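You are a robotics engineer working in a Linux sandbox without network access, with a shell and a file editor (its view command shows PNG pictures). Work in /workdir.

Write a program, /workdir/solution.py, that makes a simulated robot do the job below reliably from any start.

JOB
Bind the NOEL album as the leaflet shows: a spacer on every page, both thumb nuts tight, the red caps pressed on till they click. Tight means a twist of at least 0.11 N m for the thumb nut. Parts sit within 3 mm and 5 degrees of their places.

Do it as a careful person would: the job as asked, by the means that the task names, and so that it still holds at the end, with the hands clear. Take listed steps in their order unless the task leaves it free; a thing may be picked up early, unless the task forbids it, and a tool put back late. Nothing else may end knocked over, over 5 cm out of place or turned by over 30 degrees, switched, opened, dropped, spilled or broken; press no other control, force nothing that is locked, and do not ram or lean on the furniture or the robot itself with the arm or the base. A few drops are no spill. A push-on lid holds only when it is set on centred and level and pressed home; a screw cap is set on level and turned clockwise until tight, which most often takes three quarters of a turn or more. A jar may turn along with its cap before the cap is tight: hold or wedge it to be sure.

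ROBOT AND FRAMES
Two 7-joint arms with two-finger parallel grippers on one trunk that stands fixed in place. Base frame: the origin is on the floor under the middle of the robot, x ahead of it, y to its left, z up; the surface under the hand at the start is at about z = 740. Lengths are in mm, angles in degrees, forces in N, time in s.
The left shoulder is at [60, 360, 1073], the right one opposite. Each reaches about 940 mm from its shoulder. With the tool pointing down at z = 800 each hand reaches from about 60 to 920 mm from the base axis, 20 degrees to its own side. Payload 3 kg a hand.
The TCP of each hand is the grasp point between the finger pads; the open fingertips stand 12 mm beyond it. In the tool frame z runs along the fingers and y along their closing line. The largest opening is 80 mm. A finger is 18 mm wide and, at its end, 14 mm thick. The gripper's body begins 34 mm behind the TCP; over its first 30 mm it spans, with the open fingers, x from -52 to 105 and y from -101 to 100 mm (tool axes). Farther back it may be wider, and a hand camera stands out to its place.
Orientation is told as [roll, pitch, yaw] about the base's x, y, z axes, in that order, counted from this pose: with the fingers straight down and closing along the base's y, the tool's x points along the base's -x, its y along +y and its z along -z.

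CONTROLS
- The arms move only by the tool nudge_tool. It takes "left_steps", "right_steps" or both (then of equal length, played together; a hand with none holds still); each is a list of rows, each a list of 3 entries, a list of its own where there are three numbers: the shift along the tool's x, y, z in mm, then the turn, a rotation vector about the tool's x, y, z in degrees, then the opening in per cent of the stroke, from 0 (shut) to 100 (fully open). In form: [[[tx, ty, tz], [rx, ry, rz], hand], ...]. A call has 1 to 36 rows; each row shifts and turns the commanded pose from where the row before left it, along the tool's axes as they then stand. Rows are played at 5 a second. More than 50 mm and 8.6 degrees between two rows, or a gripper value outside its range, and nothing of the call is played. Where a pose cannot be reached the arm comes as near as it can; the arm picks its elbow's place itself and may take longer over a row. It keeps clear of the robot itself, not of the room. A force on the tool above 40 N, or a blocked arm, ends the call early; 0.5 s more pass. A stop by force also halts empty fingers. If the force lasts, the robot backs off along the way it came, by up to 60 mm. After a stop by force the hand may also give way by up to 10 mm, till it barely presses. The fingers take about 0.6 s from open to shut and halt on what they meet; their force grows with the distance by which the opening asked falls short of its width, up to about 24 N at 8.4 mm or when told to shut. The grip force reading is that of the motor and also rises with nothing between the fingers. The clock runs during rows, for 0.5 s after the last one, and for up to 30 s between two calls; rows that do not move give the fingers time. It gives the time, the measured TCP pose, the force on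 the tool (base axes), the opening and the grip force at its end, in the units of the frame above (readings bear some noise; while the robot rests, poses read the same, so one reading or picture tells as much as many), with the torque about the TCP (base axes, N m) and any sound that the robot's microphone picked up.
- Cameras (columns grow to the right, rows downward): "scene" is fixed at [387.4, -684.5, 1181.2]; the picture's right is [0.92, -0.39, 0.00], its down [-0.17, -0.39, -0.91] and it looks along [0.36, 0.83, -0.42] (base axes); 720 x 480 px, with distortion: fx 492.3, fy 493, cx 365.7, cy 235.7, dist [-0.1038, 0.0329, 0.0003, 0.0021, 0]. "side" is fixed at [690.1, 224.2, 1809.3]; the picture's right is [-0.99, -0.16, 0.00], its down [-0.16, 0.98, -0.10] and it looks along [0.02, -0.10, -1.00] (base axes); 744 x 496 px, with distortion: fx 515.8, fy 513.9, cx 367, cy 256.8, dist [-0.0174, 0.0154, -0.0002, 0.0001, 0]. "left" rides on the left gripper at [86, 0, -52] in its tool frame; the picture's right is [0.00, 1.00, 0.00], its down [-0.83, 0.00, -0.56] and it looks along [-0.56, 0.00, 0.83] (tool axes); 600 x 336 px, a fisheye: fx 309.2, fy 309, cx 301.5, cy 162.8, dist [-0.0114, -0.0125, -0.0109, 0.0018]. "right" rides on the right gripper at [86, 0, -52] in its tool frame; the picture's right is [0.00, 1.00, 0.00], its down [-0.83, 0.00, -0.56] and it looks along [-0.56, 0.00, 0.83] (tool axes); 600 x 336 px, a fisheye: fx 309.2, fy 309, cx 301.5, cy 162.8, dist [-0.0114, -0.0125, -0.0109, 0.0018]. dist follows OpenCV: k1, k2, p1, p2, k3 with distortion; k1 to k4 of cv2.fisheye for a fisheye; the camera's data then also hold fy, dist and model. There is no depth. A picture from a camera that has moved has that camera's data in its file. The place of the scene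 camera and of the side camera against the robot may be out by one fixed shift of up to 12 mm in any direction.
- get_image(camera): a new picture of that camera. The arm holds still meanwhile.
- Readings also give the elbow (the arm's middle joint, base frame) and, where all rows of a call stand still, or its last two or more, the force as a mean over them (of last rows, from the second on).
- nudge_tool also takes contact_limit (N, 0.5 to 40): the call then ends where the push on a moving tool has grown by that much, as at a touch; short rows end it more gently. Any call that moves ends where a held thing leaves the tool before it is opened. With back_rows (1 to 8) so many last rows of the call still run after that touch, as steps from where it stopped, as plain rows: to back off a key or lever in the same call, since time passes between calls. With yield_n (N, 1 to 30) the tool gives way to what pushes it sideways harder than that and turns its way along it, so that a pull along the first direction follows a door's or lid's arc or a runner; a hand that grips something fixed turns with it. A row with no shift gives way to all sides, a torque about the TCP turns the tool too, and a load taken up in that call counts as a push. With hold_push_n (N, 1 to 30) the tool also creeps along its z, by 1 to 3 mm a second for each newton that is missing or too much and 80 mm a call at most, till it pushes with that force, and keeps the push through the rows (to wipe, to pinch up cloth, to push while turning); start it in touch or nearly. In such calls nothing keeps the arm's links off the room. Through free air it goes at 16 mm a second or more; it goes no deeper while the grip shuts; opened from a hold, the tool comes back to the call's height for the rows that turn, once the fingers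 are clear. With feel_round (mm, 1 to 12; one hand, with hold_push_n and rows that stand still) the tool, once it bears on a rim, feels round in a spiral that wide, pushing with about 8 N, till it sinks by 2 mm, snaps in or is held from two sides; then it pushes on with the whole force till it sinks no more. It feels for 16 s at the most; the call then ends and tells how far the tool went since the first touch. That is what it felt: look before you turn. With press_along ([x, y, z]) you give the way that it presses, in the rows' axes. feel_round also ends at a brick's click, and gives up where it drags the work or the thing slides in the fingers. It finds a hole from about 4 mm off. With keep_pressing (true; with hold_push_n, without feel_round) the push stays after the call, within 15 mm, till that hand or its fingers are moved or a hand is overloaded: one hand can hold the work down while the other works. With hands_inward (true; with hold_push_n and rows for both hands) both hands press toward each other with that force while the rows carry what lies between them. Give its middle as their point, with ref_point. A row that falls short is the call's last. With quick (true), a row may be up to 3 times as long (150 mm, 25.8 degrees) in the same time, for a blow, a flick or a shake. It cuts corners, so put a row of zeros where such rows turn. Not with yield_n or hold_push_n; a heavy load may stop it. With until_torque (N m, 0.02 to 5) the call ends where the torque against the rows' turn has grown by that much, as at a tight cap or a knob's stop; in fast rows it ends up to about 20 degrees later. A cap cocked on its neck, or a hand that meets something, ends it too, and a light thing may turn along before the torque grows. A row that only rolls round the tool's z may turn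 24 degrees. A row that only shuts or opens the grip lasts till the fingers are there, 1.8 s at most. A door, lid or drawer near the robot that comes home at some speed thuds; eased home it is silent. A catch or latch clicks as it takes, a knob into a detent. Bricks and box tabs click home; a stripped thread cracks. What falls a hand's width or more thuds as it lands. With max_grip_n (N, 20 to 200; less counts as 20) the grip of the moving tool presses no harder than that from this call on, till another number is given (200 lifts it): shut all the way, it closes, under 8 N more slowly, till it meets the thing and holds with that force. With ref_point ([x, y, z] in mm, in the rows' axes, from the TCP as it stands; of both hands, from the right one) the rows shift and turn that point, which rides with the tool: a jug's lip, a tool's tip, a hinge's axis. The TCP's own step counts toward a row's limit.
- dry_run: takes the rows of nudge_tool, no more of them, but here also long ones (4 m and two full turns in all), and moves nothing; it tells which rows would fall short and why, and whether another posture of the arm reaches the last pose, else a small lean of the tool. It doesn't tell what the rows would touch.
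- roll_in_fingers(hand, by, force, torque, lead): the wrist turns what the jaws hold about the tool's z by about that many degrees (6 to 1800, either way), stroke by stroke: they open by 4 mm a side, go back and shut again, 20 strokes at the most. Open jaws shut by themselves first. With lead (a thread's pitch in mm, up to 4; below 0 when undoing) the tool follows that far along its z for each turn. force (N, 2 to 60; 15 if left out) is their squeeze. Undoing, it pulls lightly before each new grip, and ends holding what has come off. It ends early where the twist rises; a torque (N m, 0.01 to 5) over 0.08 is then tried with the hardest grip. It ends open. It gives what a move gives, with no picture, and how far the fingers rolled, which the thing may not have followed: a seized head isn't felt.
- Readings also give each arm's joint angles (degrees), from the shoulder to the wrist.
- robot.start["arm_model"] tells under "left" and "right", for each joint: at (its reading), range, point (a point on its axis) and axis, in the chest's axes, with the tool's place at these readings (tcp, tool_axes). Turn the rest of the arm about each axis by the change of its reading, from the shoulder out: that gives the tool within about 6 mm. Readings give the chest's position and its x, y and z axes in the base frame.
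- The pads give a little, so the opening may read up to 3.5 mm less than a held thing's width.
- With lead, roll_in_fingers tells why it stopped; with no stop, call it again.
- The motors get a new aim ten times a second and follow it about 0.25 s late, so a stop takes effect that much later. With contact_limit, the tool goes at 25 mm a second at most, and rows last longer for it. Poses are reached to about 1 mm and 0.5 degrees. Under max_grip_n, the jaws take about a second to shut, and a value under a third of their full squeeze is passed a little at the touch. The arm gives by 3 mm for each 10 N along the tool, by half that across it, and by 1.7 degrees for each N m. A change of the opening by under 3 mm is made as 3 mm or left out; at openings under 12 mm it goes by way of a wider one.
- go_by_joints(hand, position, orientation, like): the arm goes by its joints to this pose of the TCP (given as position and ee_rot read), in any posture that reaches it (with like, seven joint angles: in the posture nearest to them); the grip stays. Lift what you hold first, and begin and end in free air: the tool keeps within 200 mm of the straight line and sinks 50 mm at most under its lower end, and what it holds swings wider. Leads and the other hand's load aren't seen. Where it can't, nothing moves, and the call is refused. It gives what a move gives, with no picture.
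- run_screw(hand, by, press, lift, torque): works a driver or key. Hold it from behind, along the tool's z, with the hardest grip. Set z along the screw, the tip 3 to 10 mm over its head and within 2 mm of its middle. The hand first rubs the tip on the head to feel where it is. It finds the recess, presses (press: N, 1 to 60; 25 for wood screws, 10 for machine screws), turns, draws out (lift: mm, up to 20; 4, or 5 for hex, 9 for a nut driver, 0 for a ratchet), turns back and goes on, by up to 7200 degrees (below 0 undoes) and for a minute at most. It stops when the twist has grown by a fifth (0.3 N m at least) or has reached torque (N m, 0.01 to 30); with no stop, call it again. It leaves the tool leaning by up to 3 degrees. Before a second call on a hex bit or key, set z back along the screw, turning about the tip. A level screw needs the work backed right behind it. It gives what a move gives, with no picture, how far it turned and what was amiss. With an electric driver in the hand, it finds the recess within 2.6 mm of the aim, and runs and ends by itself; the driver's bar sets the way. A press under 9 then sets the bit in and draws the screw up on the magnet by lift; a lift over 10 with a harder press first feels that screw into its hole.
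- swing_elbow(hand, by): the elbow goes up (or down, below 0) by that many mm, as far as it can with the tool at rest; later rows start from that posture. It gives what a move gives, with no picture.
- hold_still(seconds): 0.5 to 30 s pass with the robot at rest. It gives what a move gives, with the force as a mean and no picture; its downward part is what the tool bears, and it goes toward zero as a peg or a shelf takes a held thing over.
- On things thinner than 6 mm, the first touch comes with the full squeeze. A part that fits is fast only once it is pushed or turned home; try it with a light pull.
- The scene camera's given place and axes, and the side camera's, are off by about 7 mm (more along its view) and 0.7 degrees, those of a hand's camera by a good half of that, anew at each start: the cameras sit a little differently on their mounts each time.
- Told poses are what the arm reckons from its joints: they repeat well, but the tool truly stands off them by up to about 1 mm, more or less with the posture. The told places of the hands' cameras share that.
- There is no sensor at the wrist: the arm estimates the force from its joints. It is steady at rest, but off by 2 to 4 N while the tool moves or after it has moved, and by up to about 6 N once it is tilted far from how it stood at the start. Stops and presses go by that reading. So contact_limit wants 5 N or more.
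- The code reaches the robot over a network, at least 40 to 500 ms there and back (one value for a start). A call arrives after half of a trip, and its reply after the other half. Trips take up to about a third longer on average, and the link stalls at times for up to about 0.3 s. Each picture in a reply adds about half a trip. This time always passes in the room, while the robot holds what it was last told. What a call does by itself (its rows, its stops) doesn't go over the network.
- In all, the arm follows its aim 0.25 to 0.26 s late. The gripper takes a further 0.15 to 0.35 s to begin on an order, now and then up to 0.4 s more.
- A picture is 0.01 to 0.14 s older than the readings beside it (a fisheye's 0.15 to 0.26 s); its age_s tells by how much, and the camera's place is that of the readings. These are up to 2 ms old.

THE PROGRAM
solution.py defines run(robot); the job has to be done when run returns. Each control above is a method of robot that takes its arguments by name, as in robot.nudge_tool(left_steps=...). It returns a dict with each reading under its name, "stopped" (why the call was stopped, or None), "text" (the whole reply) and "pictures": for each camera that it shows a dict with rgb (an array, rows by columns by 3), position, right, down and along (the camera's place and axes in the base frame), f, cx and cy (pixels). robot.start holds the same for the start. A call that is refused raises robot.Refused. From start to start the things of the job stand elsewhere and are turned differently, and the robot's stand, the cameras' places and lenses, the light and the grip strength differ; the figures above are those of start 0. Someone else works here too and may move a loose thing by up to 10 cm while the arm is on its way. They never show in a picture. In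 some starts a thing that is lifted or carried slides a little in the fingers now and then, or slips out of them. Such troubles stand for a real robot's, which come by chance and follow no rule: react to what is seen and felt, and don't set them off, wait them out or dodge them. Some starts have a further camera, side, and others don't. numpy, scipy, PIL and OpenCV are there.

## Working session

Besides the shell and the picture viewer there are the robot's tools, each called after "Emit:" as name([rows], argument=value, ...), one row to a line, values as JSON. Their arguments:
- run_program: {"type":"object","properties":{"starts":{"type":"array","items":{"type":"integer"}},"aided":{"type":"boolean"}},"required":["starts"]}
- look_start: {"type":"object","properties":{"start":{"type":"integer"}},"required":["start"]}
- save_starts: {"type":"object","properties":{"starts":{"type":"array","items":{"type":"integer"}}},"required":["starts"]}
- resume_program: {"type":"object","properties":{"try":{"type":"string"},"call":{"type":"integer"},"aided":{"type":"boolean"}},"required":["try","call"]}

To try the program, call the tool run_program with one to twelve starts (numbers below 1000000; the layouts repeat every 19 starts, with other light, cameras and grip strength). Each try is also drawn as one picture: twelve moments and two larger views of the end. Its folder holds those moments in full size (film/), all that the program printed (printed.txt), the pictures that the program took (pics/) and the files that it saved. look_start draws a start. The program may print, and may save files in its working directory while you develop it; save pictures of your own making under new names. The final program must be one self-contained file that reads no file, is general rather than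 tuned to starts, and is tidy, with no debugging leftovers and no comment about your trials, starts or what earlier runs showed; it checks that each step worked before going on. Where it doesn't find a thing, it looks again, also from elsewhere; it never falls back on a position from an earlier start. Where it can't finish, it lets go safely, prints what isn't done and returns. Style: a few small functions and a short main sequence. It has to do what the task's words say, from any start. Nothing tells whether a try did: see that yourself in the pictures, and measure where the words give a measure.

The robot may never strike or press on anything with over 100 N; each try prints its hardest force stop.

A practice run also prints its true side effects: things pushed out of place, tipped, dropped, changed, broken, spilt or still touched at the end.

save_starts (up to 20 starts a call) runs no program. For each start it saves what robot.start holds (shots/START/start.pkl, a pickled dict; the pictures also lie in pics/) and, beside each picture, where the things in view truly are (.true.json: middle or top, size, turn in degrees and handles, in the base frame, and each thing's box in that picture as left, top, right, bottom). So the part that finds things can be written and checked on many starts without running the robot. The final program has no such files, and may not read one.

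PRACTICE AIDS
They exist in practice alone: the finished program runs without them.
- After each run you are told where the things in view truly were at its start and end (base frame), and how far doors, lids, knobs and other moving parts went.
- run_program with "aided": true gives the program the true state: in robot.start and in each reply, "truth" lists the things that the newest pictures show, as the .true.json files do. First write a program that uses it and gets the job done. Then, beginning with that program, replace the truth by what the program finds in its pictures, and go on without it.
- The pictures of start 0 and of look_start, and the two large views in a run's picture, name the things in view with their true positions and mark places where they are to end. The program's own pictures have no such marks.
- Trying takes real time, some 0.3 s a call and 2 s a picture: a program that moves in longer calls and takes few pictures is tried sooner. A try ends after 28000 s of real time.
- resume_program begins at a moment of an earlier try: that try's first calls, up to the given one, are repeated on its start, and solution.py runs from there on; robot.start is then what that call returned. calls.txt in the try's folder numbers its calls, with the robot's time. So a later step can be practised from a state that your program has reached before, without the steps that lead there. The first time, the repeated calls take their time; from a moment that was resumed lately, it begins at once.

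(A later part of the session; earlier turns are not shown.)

Emit:
run_program(starts=[76,77,78,79,80,81,82,83,84,85,86,87])

```text
start 76: the program ran to its end; ended at 410 s after 277 calls; force stops 0; side effects: none; picture: runs/026_start76/film.png
truly, at the start (base frame, mm): album page middle [840.0, 420.0, 756.0], turned -90.0 degrees; spacer strip middle [680.0, 225.0, 755.0], turned -90.0 degrees; album page middle [840.0, -140.0, 756.0], turned -90.0 degrees; spacer strip middle [680.0, 165.0, 755.0], turned -90.0 degrees; album page middle [750.0, 405.0, 756.0], turned -90.0 degrees; spacer strip middle [680.0, 105.0, 755.0], turned -90.0 degrees; album page middle [750.0, -125.0, 756.0], turned -90.0 degrees; spacer strip middle [680.0, 45.0, 755.0], turned -90.0 degrees; plaid front cover middle [655.0, 385.0, 758.0], turned -90.0 degrees; label plate middle [655.0, -70.0, 754.0], turned -90.0 degrees; thumb nut middle [692.0, -297.0, 748.0], turned 28.0 degrees; brad cap middle [575.0, -187.0, 744.0], turned 163.0 degrees; thumb nut middle [579.0, -289.0, 746.0], turned -10.0 degrees; brad cap middle [724.0, -5.0, 750.0], turned -113.0 degrees; project board middle [750.0, 135.0, 746.0], turned -90.0 degrees; album back cover middle [810.0, 135.0, 765.0], turned -90.0 degrees
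truly, at the end (base frame, mm): album page middle [810.0, 136.0, 752.0], turned -90.0 degrees; spacer strip middle [810.0, 238.0, 753.0], turned -90.0 degrees; album page middle [810.0, 152.0, 759.0], turned -90.0 degrees; spacer strip middle [810.0, 238.0, 760.0], turned -90.0 degrees; album page middle [810.0, 168.0, 765.0], turned -90.0 degrees; spacer strip middle [810.0, 238.0, 766.0], turned -89.0 degrees; album page middle [811.0, 184.0, 771.0], turned -90.0 degrees; spacer strip middle [811.0, 238.0, 773.0], turned -90.0 degrees; plaid front cover middle [810.0, 200.0, 780.0], turned -90.0 degrees; label plate middle [655.0, -70.0, 754.0], turned -90.0 degrees; thumb nut middle [692.0, -297.0, 748.0], turned 28.0 degrees; brad cap middle [575.0, -187.0, 744.0], turned 163.0 degrees; thumb nut middle [579.0, -289.0, 746.0], turned -10.0 degrees; brad cap middle [724.0, -5.0, 750.0], turned -113.0 degrees; tea towel middle [922.0, -445.0, 761.0], its own corners [[1003.0, -554.0, 748.0], [925.0, -531.0, 748.0], [803.0, -363.0, 741.0], [987.0, -478.0, 773.0]], 20% lying open; project board middle [750.0, 135.0, 746.0], turned -90.0 degrees
[257] Mishap: the left hand fell short of its goal
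[259] Mishap: the left hand fell short of its goal
[261] Mishap: the left hand fell short of its goal
[263] Mishap: the left hand fell short of its goal
[265] Mishap: the left hand fell short of its goal
[267] Mishap: the left hand fell short of its goal
[269] Mishap: the left hand fell short of its goal
[271] Mishap: the left hand fell short of its goal
[273] Mishap: the left hand fell short of its goal
[275] Mishap: the left hand fell short of its goal
[277] Not done: thumb nut, thumb nut, label, cap, cap

start 77: the program ran to its end; ended at 1239 s after 672 calls; force stops 0; side effects: none; picture: runs/026_start77/film.png
truly, at the start (base frame, mm): album page middle [840.0, 320.0, 756.0], turned -90.0 degrees; spacer strip middle [680.0, 125.0, 755.0], turned -90.0 degrees; album page middle [840.0, -240.0, 756.0], turned -90.0 degrees; spacer strip middle [680.0, 65.0, 755.0], turned -90.0 degrees; album page middle [750.0, 305.0, 756.0], turned -90.0 degrees; spacer strip middle [680.0, 5.0, 755.0], turned -90.0 degrees; album page middle [750.0, -225.0, 756.0], turned -90.0 degrees; spacer strip middle [680.0, -55.0, 755.0], turned -90.0 degrees; plaid front cover middle [655.0, 285.0, 758.0], turned -90.0 degrees; label plate middle [655.0, -170.0, 754.0], turned -90.0 degrees; thumb nut middle [687.0, -347.0, 752.0], turned 52.0 degrees; brad cap middle [593.0, -280.0, 744.0], turned 67.0 degrees; thumb nut middle [714.0, -90.0, 752.0], turned -164.0 degrees; brad cap middle [652.0, -369.0, 750.0], turned -147.0 degrees; project board middle [750.0, 35.0, 746.0], turned -90.0 degrees; album back cover middle [810.0, 35.0, 765.0], turned -90.0 degrees
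truly, at the end (base frame, mm): album page middle [808.0, 37.0, 752.0], turned -90.0 degrees; spacer strip middle [808.0, 139.0, 753.0], turned -90.0 degrees; album page middle [809.0, 53.0, 759.0], turned -90.0 degrees; spacer strip middle [807.0, 139.0, 760.0], turned -90.0 degrees; album page middle [807.0, 69.0, 765.0], turned -90.0 degrees; spacer strip middle [808.0, 139.0, 766.0], turned -90.0 degrees; album page middle [807.0, 85.0, 771.0], turned -90.0 degrees; spacer strip middle [808.0, 139.0, 773.0], turned -91.0 degrees; plaid front cover middle [806.0, 101.0, 780.0], turned -91.0 degrees; label plate middle [806.0, 86.0, 779.0], turned -91.0 degrees; thumb nut middle [786.0, 139.0, 784.0], turned 133.0 degrees; brad cap middle [807.0, 107.0, 785.0], turned 13.0 degrees; thumb nut middle [828.0, 139.0, 784.0], turned -98.0 degrees; brad cap middle [806.0, 65.0, 785.0], turned 142.0 degrees; tea towel middle [922.0, -545.0, 761.0], its own corners [[1002.0, -654.0, 748.0], [925.0, -631.0, 748.0], [803.0, -464.0, 741.0], [987.0, -578.0, 773.0]], 20% lying open
[101] Mishap: stopped in row 4 (left hand): the held thing left the tool; the commanded pose is now the measured one
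[423] Mishap: the thumb nut slid in the fingers
[672] The album is bound.

start 78: the program ran to its end; ended at 413 s after 282 calls; force stops 0; side effects: none; picture: runs/026_start78/film.png
truly, at the start (base frame, mm): album page middle [840.0, 420.0, 756.0], turned -90.0 degrees; spacer strip middle [680.0, 225.0, 755.0], turned -90.0 degrees; album page middle [840.0, -140.0, 756.0], turned -90.0 degrees; spacer strip middle [680.0, 165.0, 755.0], turned -90.0 degrees; album page middle [750.0, 405.0, 756.0], turned -90.0 degrees; spacer strip middle [680.0, 105.0, 755.0], turned -90.0 degrees; album page middle [750.0, -125.0, 756.0], turned -90.0 degrees; spacer strip middle [680.0, 45.0, 755.0], turned -90.0 degrees; plaid front cover middle [655.0, 385.0, 758.0], turned -90.0 degrees; label plate middle [655.0, -70.0, 754.0], turned -90.0 degrees; thumb nut middle [588.0, -264.0, 746.0], turned -70.0 degrees; brad cap middle [654.0, -179.0, 750.0], turned -54.0 degrees; thumb nut middle [595.0, -309.0, 746.0], turned -139.0 degrees; brad cap middle [712.0, -252.0, 750.0], turned 81.0 degrees; project board middle [750.0, 135.0, 746.0], turned -90.0 degrees; album back cover middle [810.0, 135.0, 765.0], turned -90.0 degrees
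truly, at the end (base frame, mm): album page middle [811.0, 136.0, 752.0], turned -90.0 degrees; spacer strip middle [811.0, 238.0, 753.0], turned -90.0 degrees; album page middle [810.0, 152.0, 759.0], turned -90.0 degrees; spacer strip middle [811.0, 238.0, 760.0], turned -90.0 degrees; album page middle [811.0, 168.0, 765.0], turned -90.0 degrees; spacer strip middle [810.0, 238.0, 766.0], turned -90.0 degrees; album page middle [810.0, 184.0, 771.0], turned -90.0 degrees; spacer strip middle [810.0, 238.0, 773.0], turned -90.0 degrees; plaid front cover middle [811.0, 199.0, 780.0], turned -90.0 degrees; label plate middle [655.0, -70.0, 754.0], turned -90.0 degrees; thumb nut middle [589.0, -265.0, 746.0], turned -70.0 degrees; brad cap middle [654.0, -179.0, 750.0], turned -54.0 degrees; thumb nut middle [595.0, -309.0, 746.0], turned -139.0 degrees; brad cap middle [712.0, -252.0, 750.0], turned 81.0 degrees; tea towel middle [922.0, -445.0, 761.0], its own corners [[1003.0, -554.0, 748.0], [925.0, -531.0, 748.0], [803.0, -363.0, 741.0], [987.0, -478.0, 773.0]], 20% lying open; project board middle [750.0, 135.0, 746.0], turned -90.0 degrees
[257] Mishap: the left hand fell short of its goal
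[264] Mishap: the left hand fell short of its goal
[266] Mishap: the left hand fell short of its goal
[268] Mishap: the left hand fell short of its goal
[270] Mishap: the left hand fell short of its goal
[272] Mishap: the left hand fell short of its goal
[274] Mishap: the left hand fell short of its goal
[276] Mishap: the left hand fell short of its goal
[278] Mishap: the left hand fell short of its goal
[280] Mishap: the left hand fell short of its goal
[282] Not done: thumb nut, thumb nut, label, cap, cap

start 79: the program ran to its end; ended at 1332 s after 654 calls; force stops 0; side effects: none; picture: runs/026_start79/film.png
truly, at the start (base frame, mm): album page middle [840.0, 420.0, 756.0], turned -90.0 degrees; spacer strip middle [680.0, 225.0, 755.0], turned -90.0 degrees; album page middle [840.0, -140.0, 756.0], turned -90.0 degrees; spacer strip middle [680.0, 165.0, 755.0], turned -90.0 degrees; album page middle [750.0, 405.0, 756.0], turned -90.0 degrees; spacer strip middle [680.0, 105.0, 755.0], turned -90.0 degrees; album page middle [750.0, -125.0, 756.0], turned -90.0 degrees; spacer strip middle [680.0, 45.0, 755.0], turned -90.0 degrees; plaid front cover middle [655.0, 385.0, 758.0], turned -90.0 degrees; label plate middle [655.0, -70.0, 754.0], turned -90.0 degrees; thumb nut middle [779.0, -4.0, 752.0], turned -167.0 degrees; brad cap middle [702.0, -226.0, 750.0], turned 0.0 degrees; thumb nut middle [636.0, -299.0, 746.0], turned 19.0 degrees; brad cap middle [583.0, -303.0, 744.0], turned -29.0 degrees; project board middle [750.0, 135.0, 746.0], turned -90.0 degrees
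truly, at the end (base frame, mm): album page middle [809.0, 138.0, 752.0], turned -90.0 degrees; spacer strip middle [809.0, 241.0, 753.0], turned -91.0 degrees; album page middle [809.0, 155.0, 759.0], turned -90.0 degrees; spacer strip middle [809.0, 241.0, 760.0], turned -90.0 degrees; album page middle [809.0, 171.0, 765.0], turned -91.0 degrees; spacer strip middle [809.0, 241.0, 766.0], turned -91.0 degrees; album page middle [808.0, 187.0, 771.0], turned -91.0 degrees; spacer strip middle [809.0, 240.0, 773.0], turned -92.0 degrees; plaid front cover middle [808.0, 202.0, 780.0], turned -91.0 degrees; label plate middle [807.0, 187.0, 779.0], turned -91.0 degrees; thumb nut middle [788.0, 240.0, 784.0], turned -95.0 degrees; brad cap middle [808.0, 208.0, 785.0], turned -57.0 degrees; thumb nut middle [830.0, 240.0, 784.0], turned 118.0 degrees; brad cap middle [807.0, 166.0, 785.0], turned -100.0 degrees; project board middle [750.0, 136.0, 746.0], turned -90.0 degrees; tea towel middle [922.0, -445.0, 761.0], its own corners [[1003.0, -554.0, 748.0], [925.0, -531.0, 748.0], [803.0, -363.0, 741.0], [987.0, -478.0, 773.0]], 20% lying open
[600] Mishap: stopped in row 6 (left hand): the held thing left the tool; the commanded pose is now the measured one
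[654] The album is bound.

start 80: the program ran to its end; ended at 1257 s after 641 calls; force stops 0; side effects: none; picture: runs/026_start80/film.png
truly, at the start (base frame, mm): album page middle [840.0, 320.0, 756.0], turned -90.0 degrees; spacer strip middle [680.0, 125.0, 755.0], turned -90.0 degrees; album page middle [840.0, -240.0, 756.0], turned -90.0 degrees; spacer strip middle [680.0, 65.0, 755.0], turned -90.0 degrees; album page middle [750.0, 305.0, 756.0], turned -90.0 degrees; spacer strip middle [680.0, 5.0, 755.0], turned -90.0 degrees; album page middle [750.0, -225.0, 756.0], turned -90.0 degrees; spacer strip middle [680.0, -55.0, 755.0], turned -90.0 degrees; plaid front cover middle [655.0, 285.0, 758.0], turned -90.0 degrees; label plate middle [655.0, -170.0, 754.0], turned -90.0 degrees; thumb nut middle [575.0, -388.0, 746.0], turned -69.0 degrees; brad cap middle [755.0, -320.0, 750.0], turned 127.0 degrees; thumb nut middle [714.0, -345.0, 752.0], turned -120.0 degrees; brad cap middle [659.0, -340.0, 750.0], turned 124.0 degrees; project board middle [750.0, 35.0, 746.0], turned -90.0 degrees; album back cover middle [810.0, 35.0, 765.0], turned -90.0 degrees
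truly, at the end (base frame, mm): album page middle [807.0, 38.0, 752.0], turned -90.0 degrees; spacer strip middle [806.0, 140.0, 753.0], turned -89.0 degrees; album page middle [807.0, 54.0, 759.0], turned -89.0 degrees; spacer strip middle [806.0, 140.0, 760.0], turned -90.0 degrees; album page middle [806.0, 70.0, 765.0], turned -90.0 degrees; spacer strip middle [807.0, 140.0, 766.0], turned -90.0 degrees; album page middle [805.0, 86.0, 771.0], turned -91.0 degrees; spacer strip middle [806.0, 140.0, 773.0], turned -91.0 degrees; plaid front cover middle [805.0, 102.0, 780.0], turned -91.0 degrees; label plate middle [804.0, 87.0, 779.0], turned -91.0 degrees; thumb nut middle [827.0, 140.0, 784.0], turned 2.0 degrees; brad cap middle [805.0, 108.0, 785.0], turned 65.0 degrees; thumb nut middle [785.0, 140.0, 784.0], turned -79.0 degrees; brad cap middle [804.0, 66.0, 785.0], turned 54.0 degrees; tea towel middle [922.0, -545.0, 761.0], its own corners [[1003.0, -654.0, 748.0], [925.0, -631.0, 748.0], [803.0, -463.0, 741.0], [987.0, -578.0, 773.0]], 20% lying open
[641] The album is bound.

start 81: the program ran to its end; ended at 1470 s after 782 calls; force stops 1, the hardest at 112 N; side effects: none; picture: runs/026_start81/film.png
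truly, at the start (base frame, mm): album page middle [840.0, 270.0, 756.0], turned -90.0 degrees; spacer strip middle [680.0, 75.0, 755.0], turned -90.0 degrees; album page middle [840.0, -290.0, 756.0], turned -90.0 degrees; spacer strip middle [680.0, 15.0, 755.0], turned -90.0 degrees; album page middle [750.0, 255.0, 756.0], turned -90.0 degrees; spacer strip middle [680.0, -45.0, 755.0], turned -90.0 degrees; album page middle [750.0, -275.0, 756.0], turned -90.0 degrees; spacer strip middle [680.0, -105.0, 755.0], turned -90.0 degrees; plaid front cover middle [655.0, 235.0, 758.0], turned -90.0 degrees; label plate middle [655.0, -220.0, 754.0], turned -90.0 degrees; thumb nut middle [575.0, -321.0, 746.0], turned -147.0 degrees; brad cap middle [737.0, -408.0, 750.0], turned 127.0 degrees; thumb nut middle [698.0, -383.0, 752.0], turned 36.0 degrees; brad cap middle [695.0, -202.0, 750.0], turned 145.0 degrees; project board middle [750.0, -15.0, 746.0], turned -90.0 degrees; album back cover middle [810.0, -15.0, 765.0], turned -90.0 degrees
truly, at the end (base frame, mm): album page middle [803.0, -9.0, 752.0], turned -89.0 degrees; spacer strip middle [802.0, 93.0, 753.0], turned -89.0 degrees; album page middle [802.0, 7.0, 759.0], turned -89.0 degrees; spacer strip middle [801.0, 93.0, 760.0], turned -89.0 degrees; album page middle [802.0, 23.0, 765.0], turned -90.0 degrees; spacer strip middle [802.0, 93.0, 766.0], turned -90.0 degrees; album page middle [802.0, 39.0, 771.0], turned -90.0 degrees; spacer strip middle [801.0, 94.0, 773.0], turned -90.0 degrees; plaid front cover middle [802.0, 55.0, 780.0], turned -90.0 degrees; label plate middle [801.0, 40.0, 779.0], turned -90.0 degrees; thumb nut middle [823.0, 94.0, 784.0], turned -102.0 degrees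; brad cap middle [801.0, 61.0, 785.0], turned 51.0 degrees; thumb nut middle [781.0, 94.0, 784.0], turned 138.0 degrees; brad cap middle [802.0, 19.0, 785.0], turned 132.0 degrees; tea towel middle [922.0, -595.0, 761.0], its own corners [[1002.0, -704.0, 748.0], [925.0, -681.0, 748.0], [803.0, -514.0, 741.0], [987.0, -628.0, 773.0]], 20% lying open
[97] Mishap: stopped in row 4 (right hand): the held thing left the tool; the commanded pose is now the measured one
[645] Mishap: stopped in row 2 (left hand): the force on the tool passed its limit at 112 N (the readings are from after the stop); the commanded pose is now the measured one
[782] The album is bound.

start 82: the program ran to its end; ended at 1357 s after 650 calls; force stops 0; side effects: none; picture: runs/026_start82/film.png
truly, at the start (base frame, mm): album page middle [840.0, 320.0, 756.0], turned -90.0 degrees; spacer strip middle [680.0, 125.0, 755.0], turned -90.0 degrees; album page middle [840.0, -240.0, 756.0], turned -90.0 degrees; spacer strip middle [680.0, 65.0, 755.0], turned -90.0 degrees; album page middle [750.0, 305.0, 756.0], turned -90.0 degrees; spacer strip middle [680.0, 5.0, 755.0], turned -90.0 degrees; album page middle [750.0, -225.0, 756.0], turned -90.0 degrees; spacer strip middle [680.0, -55.0, 755.0], turned -90.0 degrees; plaid front cover middle [655.0, 285.0, 758.0], turned -90.0 degrees; label plate middle [655.0, -170.0, 754.0], turned -90.0 degrees; thumb nut middle [576.0, -358.0, 746.0], turned 123.0 degrees; brad cap middle [745.0, -79.0, 750.0], turned -11.0 degrees; thumb nut middle [728.0, -413.0, 746.0], turned 103.0 degrees; brad cap middle [759.0, -124.0, 750.0], turned -3.0 degrees; project board middle [750.0, 35.0, 746.0], turned -90.0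 degrees; album back cover middle [810.0, 35.0, 765.0], turned -90.0 degrees
truly, at the end (base frame, mm): album page middle [807.0, 36.0, 752.0], turned -91.0 degrees; spacer strip middle [808.0, 138.0, 753.0], turned -91.0 degrees; album page middle [806.0, 52.0, 759.0], turned -91.0 degrees; spacer strip middle [808.0, 138.0, 760.0], turned -91.0 degrees; album page middle [806.0, 68.0, 765.0], turned -91.0 degrees; spacer strip middle [807.0, 138.0, 766.0], turned -91.0 degrees; album page middle [806.0, 84.0, 771.0], turned -91.0 degrees; spacer strip middle [807.0, 138.0, 773.0], turned -91.0 degrees; plaid front cover middle [806.0, 100.0, 780.0], turned -91.0 degrees; label plate middle [806.0, 85.0, 779.0], turned -91.0 degrees; thumb nut middle [829.0, 138.0, 784.0], turned 166.0 degrees; brad cap middle [805.0, 64.0, 785.0], turned -98.0 degrees; thumb nut middle [787.0, 138.0, 784.0], turned -174.0 degrees; brad cap middle [806.0, 106.0, 785.0], turned -65.0 degrees; tea towel middle [922.0, -545.0, 761.0], its own corners [[1003.0, -654.0, 748.0], [925.0, -631.0, 748.0], [803.0, -463.0, 741.0], [987.0, -578.0, 773.0]], 20% lying open
[650] The album is bound.

start 83: the program ran to its end; ended at 1271 s after 702 calls; force stops 0; side effects: none; picture: runs/026_start83/film.png
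truly, at the start (base frame, mm): album page middle [840.0, 320.0, 756.0], turned -90.0 degrees; spacer strip middle [680.0, 125.0, 755.0], turned -90.0 degrees; album page middle [840.0, -240.0, 756.0], turned -90.0 degrees; spacer strip middle [680.0, 65.0, 755.0], turned -90.0 degrees; album page middle [750.0, 305.0, 756.0], turned -90.0 degrees; spacer strip middle [680.0, 5.0, 755.0], turned -90.0 degrees; album page middle [750.0, -225.0, 756.0], turned -90.0 degrees; spacer strip middle [680.0, -55.0, 755.0], turned -90.0 degrees; plaid front cover middle [655.0, 285.0, 758.0], turned -90.0 degrees; label plate middle [655.0, -170.0, 754.0], turned -90.0 degrees; thumb nut middle [667.0, -357.0, 752.0], turned 90.0 degrees; brad cap middle [578.0, -343.0, 744.0], turned 25.0 degrees; thumb nut middle [586.0, -381.0, 746.0], turned -43.0 degrees; brad cap middle [750.0, -376.0, 750.0], turned 145.0 degrees; project board middle [750.0, 35.0, 746.0], turned -90.0 degrees; album back cover middle [810.0, 35.0, 765.0], turned -90.0 degrees
truly, at the end (base frame, mm): album page middle [812.0, 40.0, 752.0], turned -89.0 degrees; spacer strip middle [810.0, 143.0, 753.0], turned -89.0 degrees; album page middle [811.0, 57.0, 759.0], turned -89.0 degrees; spacer strip middle [810.0, 143.0, 760.0], turned -89.0 degrees; album page middle [810.0, 73.0, 765.0], turned -89.0 degrees; spacer strip middle [809.0, 143.0, 766.0], turned -90.0 degrees; album page middle [810.0, 89.0, 771.0], turned -89.0 degrees; spacer strip middle [810.0, 143.0, 773.0], turned -90.0 degrees; plaid front cover middle [809.0, 104.0, 780.0], turned -90.0 degrees; label plate middle [809.0, 89.0, 779.0], turned -90.0 degrees; thumb nut middle [788.0, 142.0, 784.0], turned -130.0 degrees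; brad cap middle [809.0, 68.0, 785.0], turned -46.0 degrees; thumb nut middle [830.0, 143.0, 784.0], turned 176.0 degrees; brad cap middle [809.0, 110.0, 785.0], turned 75.0 degrees; tea towel middle [922.0, -545.0, 761.0], its own corners [[1002.0, -654.0, 748.0], [925.0, -631.0, 748.0], [803.0, -464.0, 741.0], [987.0, -578.0, 773.0]], 20% lying open
[189] Mishap: stopped in row 5 (right hand): the held thing left the tool; the commanded pose is now the measured one
[257] Mishap: stopped in row 4 (left hand): the held thing left the tool; the commanded pose is now the measured one
[702] The album is bound.

start 84: the program ran to its end; ended at 1245 s after 664 calls; force stops 0; side effects: none; picture: runs/026_start84/film.png
truly, at the start (base frame, mm): album page middle [840.0, 320.0, 756.0], turned -90.0 degrees; spacer strip middle [680.0, 125.0, 755.0], turned -90.0 degrees; album page middle [840.0, -240.0, 756.0], turned -90.0 degrees; spacer strip middle [680.0, 65.0, 755.0], turned -90.0 degrees; album page middle [750.0, 305.0, 756.0], turned -90.0 degrees; spacer strip middle [680.0, 5.0, 755.0], turned -90.0 degrees; album page middle [750.0, -225.0, 756.0], turned -90.0 degrees; spacer strip middle [680.0, -55.0, 755.0], turned -90.0 degrees; plaid front cover middle [655.0, 285.0, 758.0], turned -90.0 degrees; label plate middle [655.0, -170.0, 754.0], turned -90.0 degrees; thumb nut middle [773.0, -411.0, 746.0], turned 135.0 degrees; brad cap middle [667.0, -299.0, 750.0], turned -1.0 degrees; thumb nut middle [657.0, -355.0, 752.0], turned -87.0 degrees; brad cap middle [723.0, -99.0, 750.0], turned 109.0 degrees; project board middle [750.0, 35.0, 746.0], turned -90.0 degrees; album back cover middle [810.0, 35.0, 765.0],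 turned -90.0 degrees
truly, at the end (base frame, mm): album page middle [805.0, 39.0, 752.0], turned -90.0 degrees; spacer strip middle [805.0, 141.0, 753.0], turned -90.0 degrees; album page middle [806.0, 56.0, 759.0], turned -90.0 degrees; spacer strip middle [805.0, 142.0, 760.0], turned -90.0 degrees; album page middle [806.0, 72.0, 765.0], turned -90.0 degrees; spacer strip middle [805.0, 142.0, 766.0], turned -89.0 degrees; album page middle [804.0, 88.0, 771.0], turned -90.0 degrees; spacer strip middle [805.0, 142.0, 773.0], turned -91.0 degrees; plaid front cover middle [804.0, 103.0, 780.0], turned -91.0 degrees; label plate middle [803.0, 88.0, 779.0], turned -91.0 degrees; thumb nut middle [826.0, 142.0, 784.0], turned -146.0 degrees; brad cap middle [804.0, 67.0, 785.0], turned -72.0 degrees; thumb nut middle [784.0, 142.0, 784.0], turned 12.0 degrees; brad cap middle [804.0, 109.0, 785.0], turned 31.0 degrees; tea towel middle [922.0, -545.0, 761.0], its own corners [[1003.0, -654.0, 748.0], [925.0, -631.0, 748.0], [803.0, -463.0, 741.0], [987.0, -578.0, 773.0]], 20% lying open
[557] Mishap: the cap slid in the fingers
[664] The album is bound.

start 85: the program ran to its end; ended at 1147 s after 628 calls; force stops 0; side effects: none; picture: runs/026_start85/film.png
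truly, at the start (base frame, mm): album page middle [840.0, 320.0, 756.0], turned -90.0 degrees; spacer strip middle [680.0, 125.0, 755.0], turned -90.0 degrees; album page middle [840.0, -240.0, 756.0], turned -90.0 degrees; spacer strip middle [680.0, 65.0, 755.0], turned -90.0 degrees; album page middle [750.0, 305.0, 756.0], turned -90.0 degrees; spacer strip middle [680.0, 5.0, 755.0], turned -90.0 degrees; album page middle [750.0, -225.0, 756.0], turned -90.0 degrees; spacer strip middle [680.0, -55.0, 755.0], turned -90.0 degrees; plaid front cover middle [655.0, 285.0, 758.0], turned -90.0 degrees; label plate middle [655.0, -170.0, 754.0], turned -90.0 degrees; thumb nut middle [742.0, -59.0, 752.0], turned -151.0 degrees; brad cap middle [728.0, -105.0, 750.0], turned -135.0 degrees; thumb nut middle [615.0, -291.0, 752.0], turned 131.0 degrees; brad cap middle [650.0, -357.0, 750.0], turned 134.0 degrees; project board middle [750.0, 35.0, 746.0], turned -90.0 degrees; album back cover middle [810.0, 35.0, 765.0], turned -90.0 degrees
truly, at the end (base frame, mm): album page middle [809.0, 38.0, 752.0], turned -90.0 degrees; spacer strip middle [809.0, 140.0, 753.0], turned -90.0 degrees; album page middle [809.0, 54.0, 759.0], turned -90.0 degrees; spacer strip middle [809.0, 140.0, 760.0], turned -90.0 degrees; album page middle [808.0, 70.0, 765.0], turned -90.0 degrees; spacer strip middle [809.0, 140.0, 766.0], turned -90.0 degrees; album page middle [808.0, 86.0, 771.0], turned -91.0 degrees; spacer strip middle [809.0, 140.0, 773.0], turned -91.0 degrees; plaid front cover middle [807.0, 102.0, 780.0], turned -91.0 degrees; label plate middle [807.0, 87.0, 779.0], turned -91.0 degrees; thumb nut middle [787.0, 140.0, 784.0], turned -26.0 degrees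; brad cap middle [807.0, 108.0, 785.0], turned -129.0 degrees; thumb nut middle [829.0, 140.0, 784.0], turned -117.0 degrees; brad cap middle [807.0, 66.0, 785.0], turned 64.0 degrees; tea towel middle [922.0, -545.0, 761.0], its own corners [[1003.0, -654.0, 748.0], [925.0, -631.0, 748.0], [803.0, -463.0, 741.0], [987.0, -578.0, 773.0]], 20% lying open
[628] The album is bound.

start 86: the program ran to its end; ended at 1200 s after 579 calls; force stops 0; side effects: none; picture: runs/026_start86/film.png
truly, at the start (base frame, mm): album page middle [840.0, 420.0, 756.0], turned -90.0 degrees; spacer strip middle [680.0, 225.0, 755.0], turned -90.0 degrees; album page middle [840.0, -140.0, 756.0], turned -90.0 degrees; spacer strip middle [680.0, 165.0, 755.0], turned -90.0 degrees; album page middle [750.0, 405.0, 756.0], turned -90.0 degrees; spacer strip middle [680.0, 105.0, 755.0], turned -90.0 degrees; album page middle [750.0, -125.0, 756.0], turned -90.0 degrees; spacer strip middle [680.0, 45.0, 755.0], turned -90.0 degrees; plaid front cover middle [655.0, 385.0, 758.0], turned -90.0 degrees; label plate middle [655.0, -70.0, 754.0], turned -90.0 degrees; thumb nut middle [574.0, -241.0, 746.0], turned -126.0 degrees; brad cap middle [731.0, 70.0, 750.0], turned 154.0 degrees; thumb nut middle [776.0, -313.0, 746.0], turned 72.0 degrees; brad cap middle [610.0, -189.0, 750.0], turned -41.0 degrees; project board middle [750.0, 135.0, 746.0], turned -90.0 degrees; album back cover middle [810.0, 135.0, 765.0], turned -90.0 degrees
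truly, at the end (base frame, mm): album page middle [811.0, 138.0, 752.0], turned -89.0 degrees; spacer strip middle [809.0, 240.0, 753.0], turned -89.0 degrees; album page middle [810.0, 154.0, 759.0], turned -89.0 degrees; spacer strip middle [810.0, 240.0, 760.0], turned -89.0 degrees; album page middle [810.0, 170.0, 765.0], turned -89.0 degrees; spacer strip middle [810.0, 240.0, 766.0], turned -89.0 degrees; album page middle [810.0, 186.0, 771.0], turned -89.0 degrees; spacer strip middle [809.0, 240.0, 773.0], turned -89.0 degrees; plaid front cover middle [808.0, 201.0, 780.0], turned -90.0 degrees; label plate middle [808.0, 187.0, 779.0], turned -91.0 degrees; thumb nut middle [788.0, 240.0, 784.0], turned 118.0 degrees; brad cap middle [808.0, 207.0, 785.0], turned 93.0 degrees; thumb nut middle [830.0, 240.0, 784.0], turned -46.0 degrees; brad cap middle [808.0, 165.0, 785.0], turned -100.0 degrees; project board middle [751.0, 135.0, 746.0], turned -90.0 degrees; tea towel middle [922.0, -445.0, 761.0], its own corners [[1003.0, -554.0, 748.0], [925.0, -531.0, 748.0], [803.0, -363.0, 741.0], [987.0, -478.0, 773.0]], 20% lying open
[579] The album is bound.

start 87: the program ran to its end; ended at 1217 s after 670 calls; force stops 0; side effects: none; picture: runs/026_start87/film.png
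truly, at the start (base frame, mm): album page middle [840.0, 320.0, 756.0], turned -90.0 degrees; spacer strip middle [680.0, 125.0, 755.0], turned -90.0 degrees; album page middle [840.0, -240.0, 756.0], turned -90.0 degrees; spacer strip middle [680.0, 65.0, 755.0], turned -90.0 degrees; album page middle [750.0, 305.0, 756.0], turned -90.0 degrees; spacer strip middle [680.0, 5.0, 755.0], turned -90.0 degrees; album page middle [750.0, -225.0, 756.0], turned -90.0 degrees; spacer strip middle [680.0, -55.0, 755.0], turned -90.0 degrees; plaid front cover middle [655.0, 285.0, 758.0], turned -90.0 degrees; label plate middle [655.0, -170.0, 754.0], turned -90.0 degrees; thumb nut middle [578.0, -309.0, 746.0], turned 75.0 degrees; brad cap middle [744.0, -108.0, 750.0], turned 112.0 degrees; thumb nut middle [586.0, -380.0, 748.0], turned -75.0 degrees; brad cap middle [782.0, -333.0, 750.0], turned 77.0 degrees; project board middle [750.0, 35.0, 746.0], turned -90.0 degrees; album back cover middle [810.0, 35.0, 765.0], turned -90.0 degrees
truly, at the end (base frame, mm): album page middle [812.0, 39.0, 752.0], turned -89.0 degrees; spacer strip middle [811.0, 141.0, 753.0], turned -89.0 degrees; album page middle [812.0, 55.0, 759.0], turned -89.0 degrees; spacer strip middle [811.0, 141.0, 760.0], turned -90.0 degrees; album page middle [812.0, 71.0, 765.0], turned -90.0 degrees; spacer strip middle [811.0, 141.0, 766.0], turned -90.0 degrees; album page middle [812.0, 87.0, 771.0], turned -90.0 degrees; spacer strip middle [811.0, 141.0, 773.0], turned -90.0 degrees; plaid front cover middle [811.0, 102.0, 780.0], turned -91.0 degrees; label plate middle [811.0, 88.0, 779.0], turned -91.0 degrees; thumb nut middle [790.0, 140.0, 784.0], turned -65.0 degrees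; brad cap middle [810.0, 66.0, 785.0], turned 81.0 degrees; thumb nut middle [832.0, 141.0, 784.0], turned -143.0 degrees; brad cap middle [811.0, 108.0, 785.0], turned 6.0 degrees; tea towel middle [922.0, -545.0, 761.0], its own corners [[1002.0, -654.0, 748.0], [925.0, -631.0, 748.0], [803.0, -464.0, 741.0], [987.0, -578.0, 773.0]], 20% lying open
[54] Mishap: stopped in row 4 (left hand): the held thing left the tool; the commanded pose is now the measured one
[208] Mishap: stopped in row 5 (right hand): the held thing left the tool; the commanded pose is now the measured one
[226] Mishap: stopped in row 6 (right hand): the held thing left the tool; the commanded pose is now the measured one
[670] The album is bound.
```

```bash
cd /workdir; ls runs | tail -15; wc -l src/*.py; tail -60 runs/026_start76/log.txt | cut -c1-220
```

```text
025_start68
025_start70
025_start71
026_start76
026_start77
026_start78
026_start79
026_start80
026_start81
026_start82
026_start83
026_start84
026_start85
026_start86
026_start87
   295 src/a_geom.py
   252 src/b_vision.py
    36 src/base0.py
   235 src/c_hand.py
   183 src/d_bench.py
    87 src/d_measure.py
    11 src/e1.py
    43 src/e2.py
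    23 src/e3.py
     8 src/e4.py
    75 src/e5.py
    29 src/e6.py
   216 src/e_plan.py
   522 src/f_job.py
    24 src/x1.py
    83 src/x2.py
    15 src/x3.py
     7 src/x4.py
    11 src/x5.py
     1 src/x6.py
     4 src/x7.py
     1 src/y_states.py
   131 src/z_dev.py
  2292 total
[171]   #55 measure_held [-0.    0.   -0.03 -0.02 -0.54 -0.  ] 0.61
[172]   stop stopped in row 5 (left hand): the force on the tool changed by as much as was asked; the commanded pose now li
[174]   stop stopped in row 2 (left hand): the force on the tool changed by as much as was asked; the commanded pose now li
[176]   stop stopped in row 2 (left hand): the force on the tool changed by as much as was asked; the commanded pose now li
[182]   #56 measure_seated [ 0.99 -0.06 -6.93 -0.15 -1.15  0.03] 0.61
[182] stack page N left t=289.8 real=422
[184]   #57 measure_flat [-0.95  1.6   0.19  0.04  0.05 -0.21] 0.84
[184] pick page N left 
[186]   stop stopped in row 13 (left hand): the force on the tool changed by as much as was asked; the commanded pose now l
[190]   #58 measure_held [ 1.14  0.03 -0.88  0.06 -0.65 -0.12] 0.75
[190] put left 
[192]   #59 measure_held [-0.3  -0.12  0.21 -0.11  0.03 -0.09] 0.77
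[197]   #60 measure_flat [-0.3   0.4   0.06 -0.06 -0.01 -0.14] 0.83
[197] pick page N left 
[202]   #61 measure_held [ 0.03 -0.46  0.24  0.37 -0.73  0.1 ] 0.75
[202] thread page N back cover left 
[204]   #62 measure_held [ 0.05 -0.05  0.23  0.04 -0.33  0.02] 0.74
[204]   #62 follow_album [ 0.11 -0.61 -0.36  0.   -0.    0.08] 0.72
[211]   #63 measure_held [-0.    0.   -0.24  0.3   0.21  0.  ] 0.72
[218]   #64 measure_seated [ 0.46  1.11 -6.15  0.32  0.29  0.31] 0.69
[218] stack spacer left t=339.2 real=497
[220]   #65 measure_flat [-0.61  2.19 -0.22 -0.   -0.18  0.05] 0.89
[220] pick spacer left 
[225]   #66 measure_held [ 0.15  0.39 -0.36  0.06 -0.52 -0.  ] 0.78
[225] thread spacer back cover left 
[227]   #67 measure_held [ 0.03  0.04 -0.19 -0.06 -0.35 -0.09] 0.7
[227]   #67 follow_album [ 0.18  0.77  0.4  -0.   -0.    0.01] 0.86
[230]   #68 measure_held [ 0.   -0.   -0.07 -0.08 -0.71 -0.  ] 0.6
[235]   #69 measure_seated [-0.99  0.02 -5.13  0.02  0.06 -0.01] 0.58
[235] stack front cover left t=361.2 real=530
[237]   #70 measure_flat [ 0.32  0.41 -0.91 -0.05 -0.07  0.21] 0.81
[237] pick front cover left 
[242]   #71 measure_held [-0.03  0.56 -0.1   0.11 -0.12 -0.05] 0.84
[242] thread front cover back cover left 
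[244]   #72 measure_held [ 0.05 -0.01  0.03 -0.06 -0.03  0.01] 0.84
[244]   #72 follow_album [-0.09 -0.14 -0.37 -0.   -0.    0.04] 0.77
[251]   #73 measure_held [-0.01 -0.   -0.17  0.24 -0.05  0.  ] 0.76
[256]   #74 trace [ 0.71  0.12 -1.25  0.  ] 0.97
[256] screw thumb nut left t=388.2 real=563
[257] Mishap: the left hand fell short of its goal
[257] recover left 
[259] Mishap: the left hand fell short of its goal
[259] recover left 
[261] Mishap: the left hand fell short of its goal
[261] recover left 
[263] Mishap: the left hand fell short of its goal
[263] recover left 
[265] Mishap: the left hand fell short of its goal
[265] recover left 
[267] Mishap: the left hand fell short of its goal
[267] recover left 
[269] Mishap: the left hand fell short of its goal
[269] recover left 
[271] Mishap: the left hand fell short of its goal
[271] recover left 
[273] Mishap: the left hand fell short of its goal
[273] recover left 
[275] Mishap: the left hand fell short of its goal
[277] Not done: thumb nut, thumb nut, label, cap, cap
[277] END 410.0 575
```

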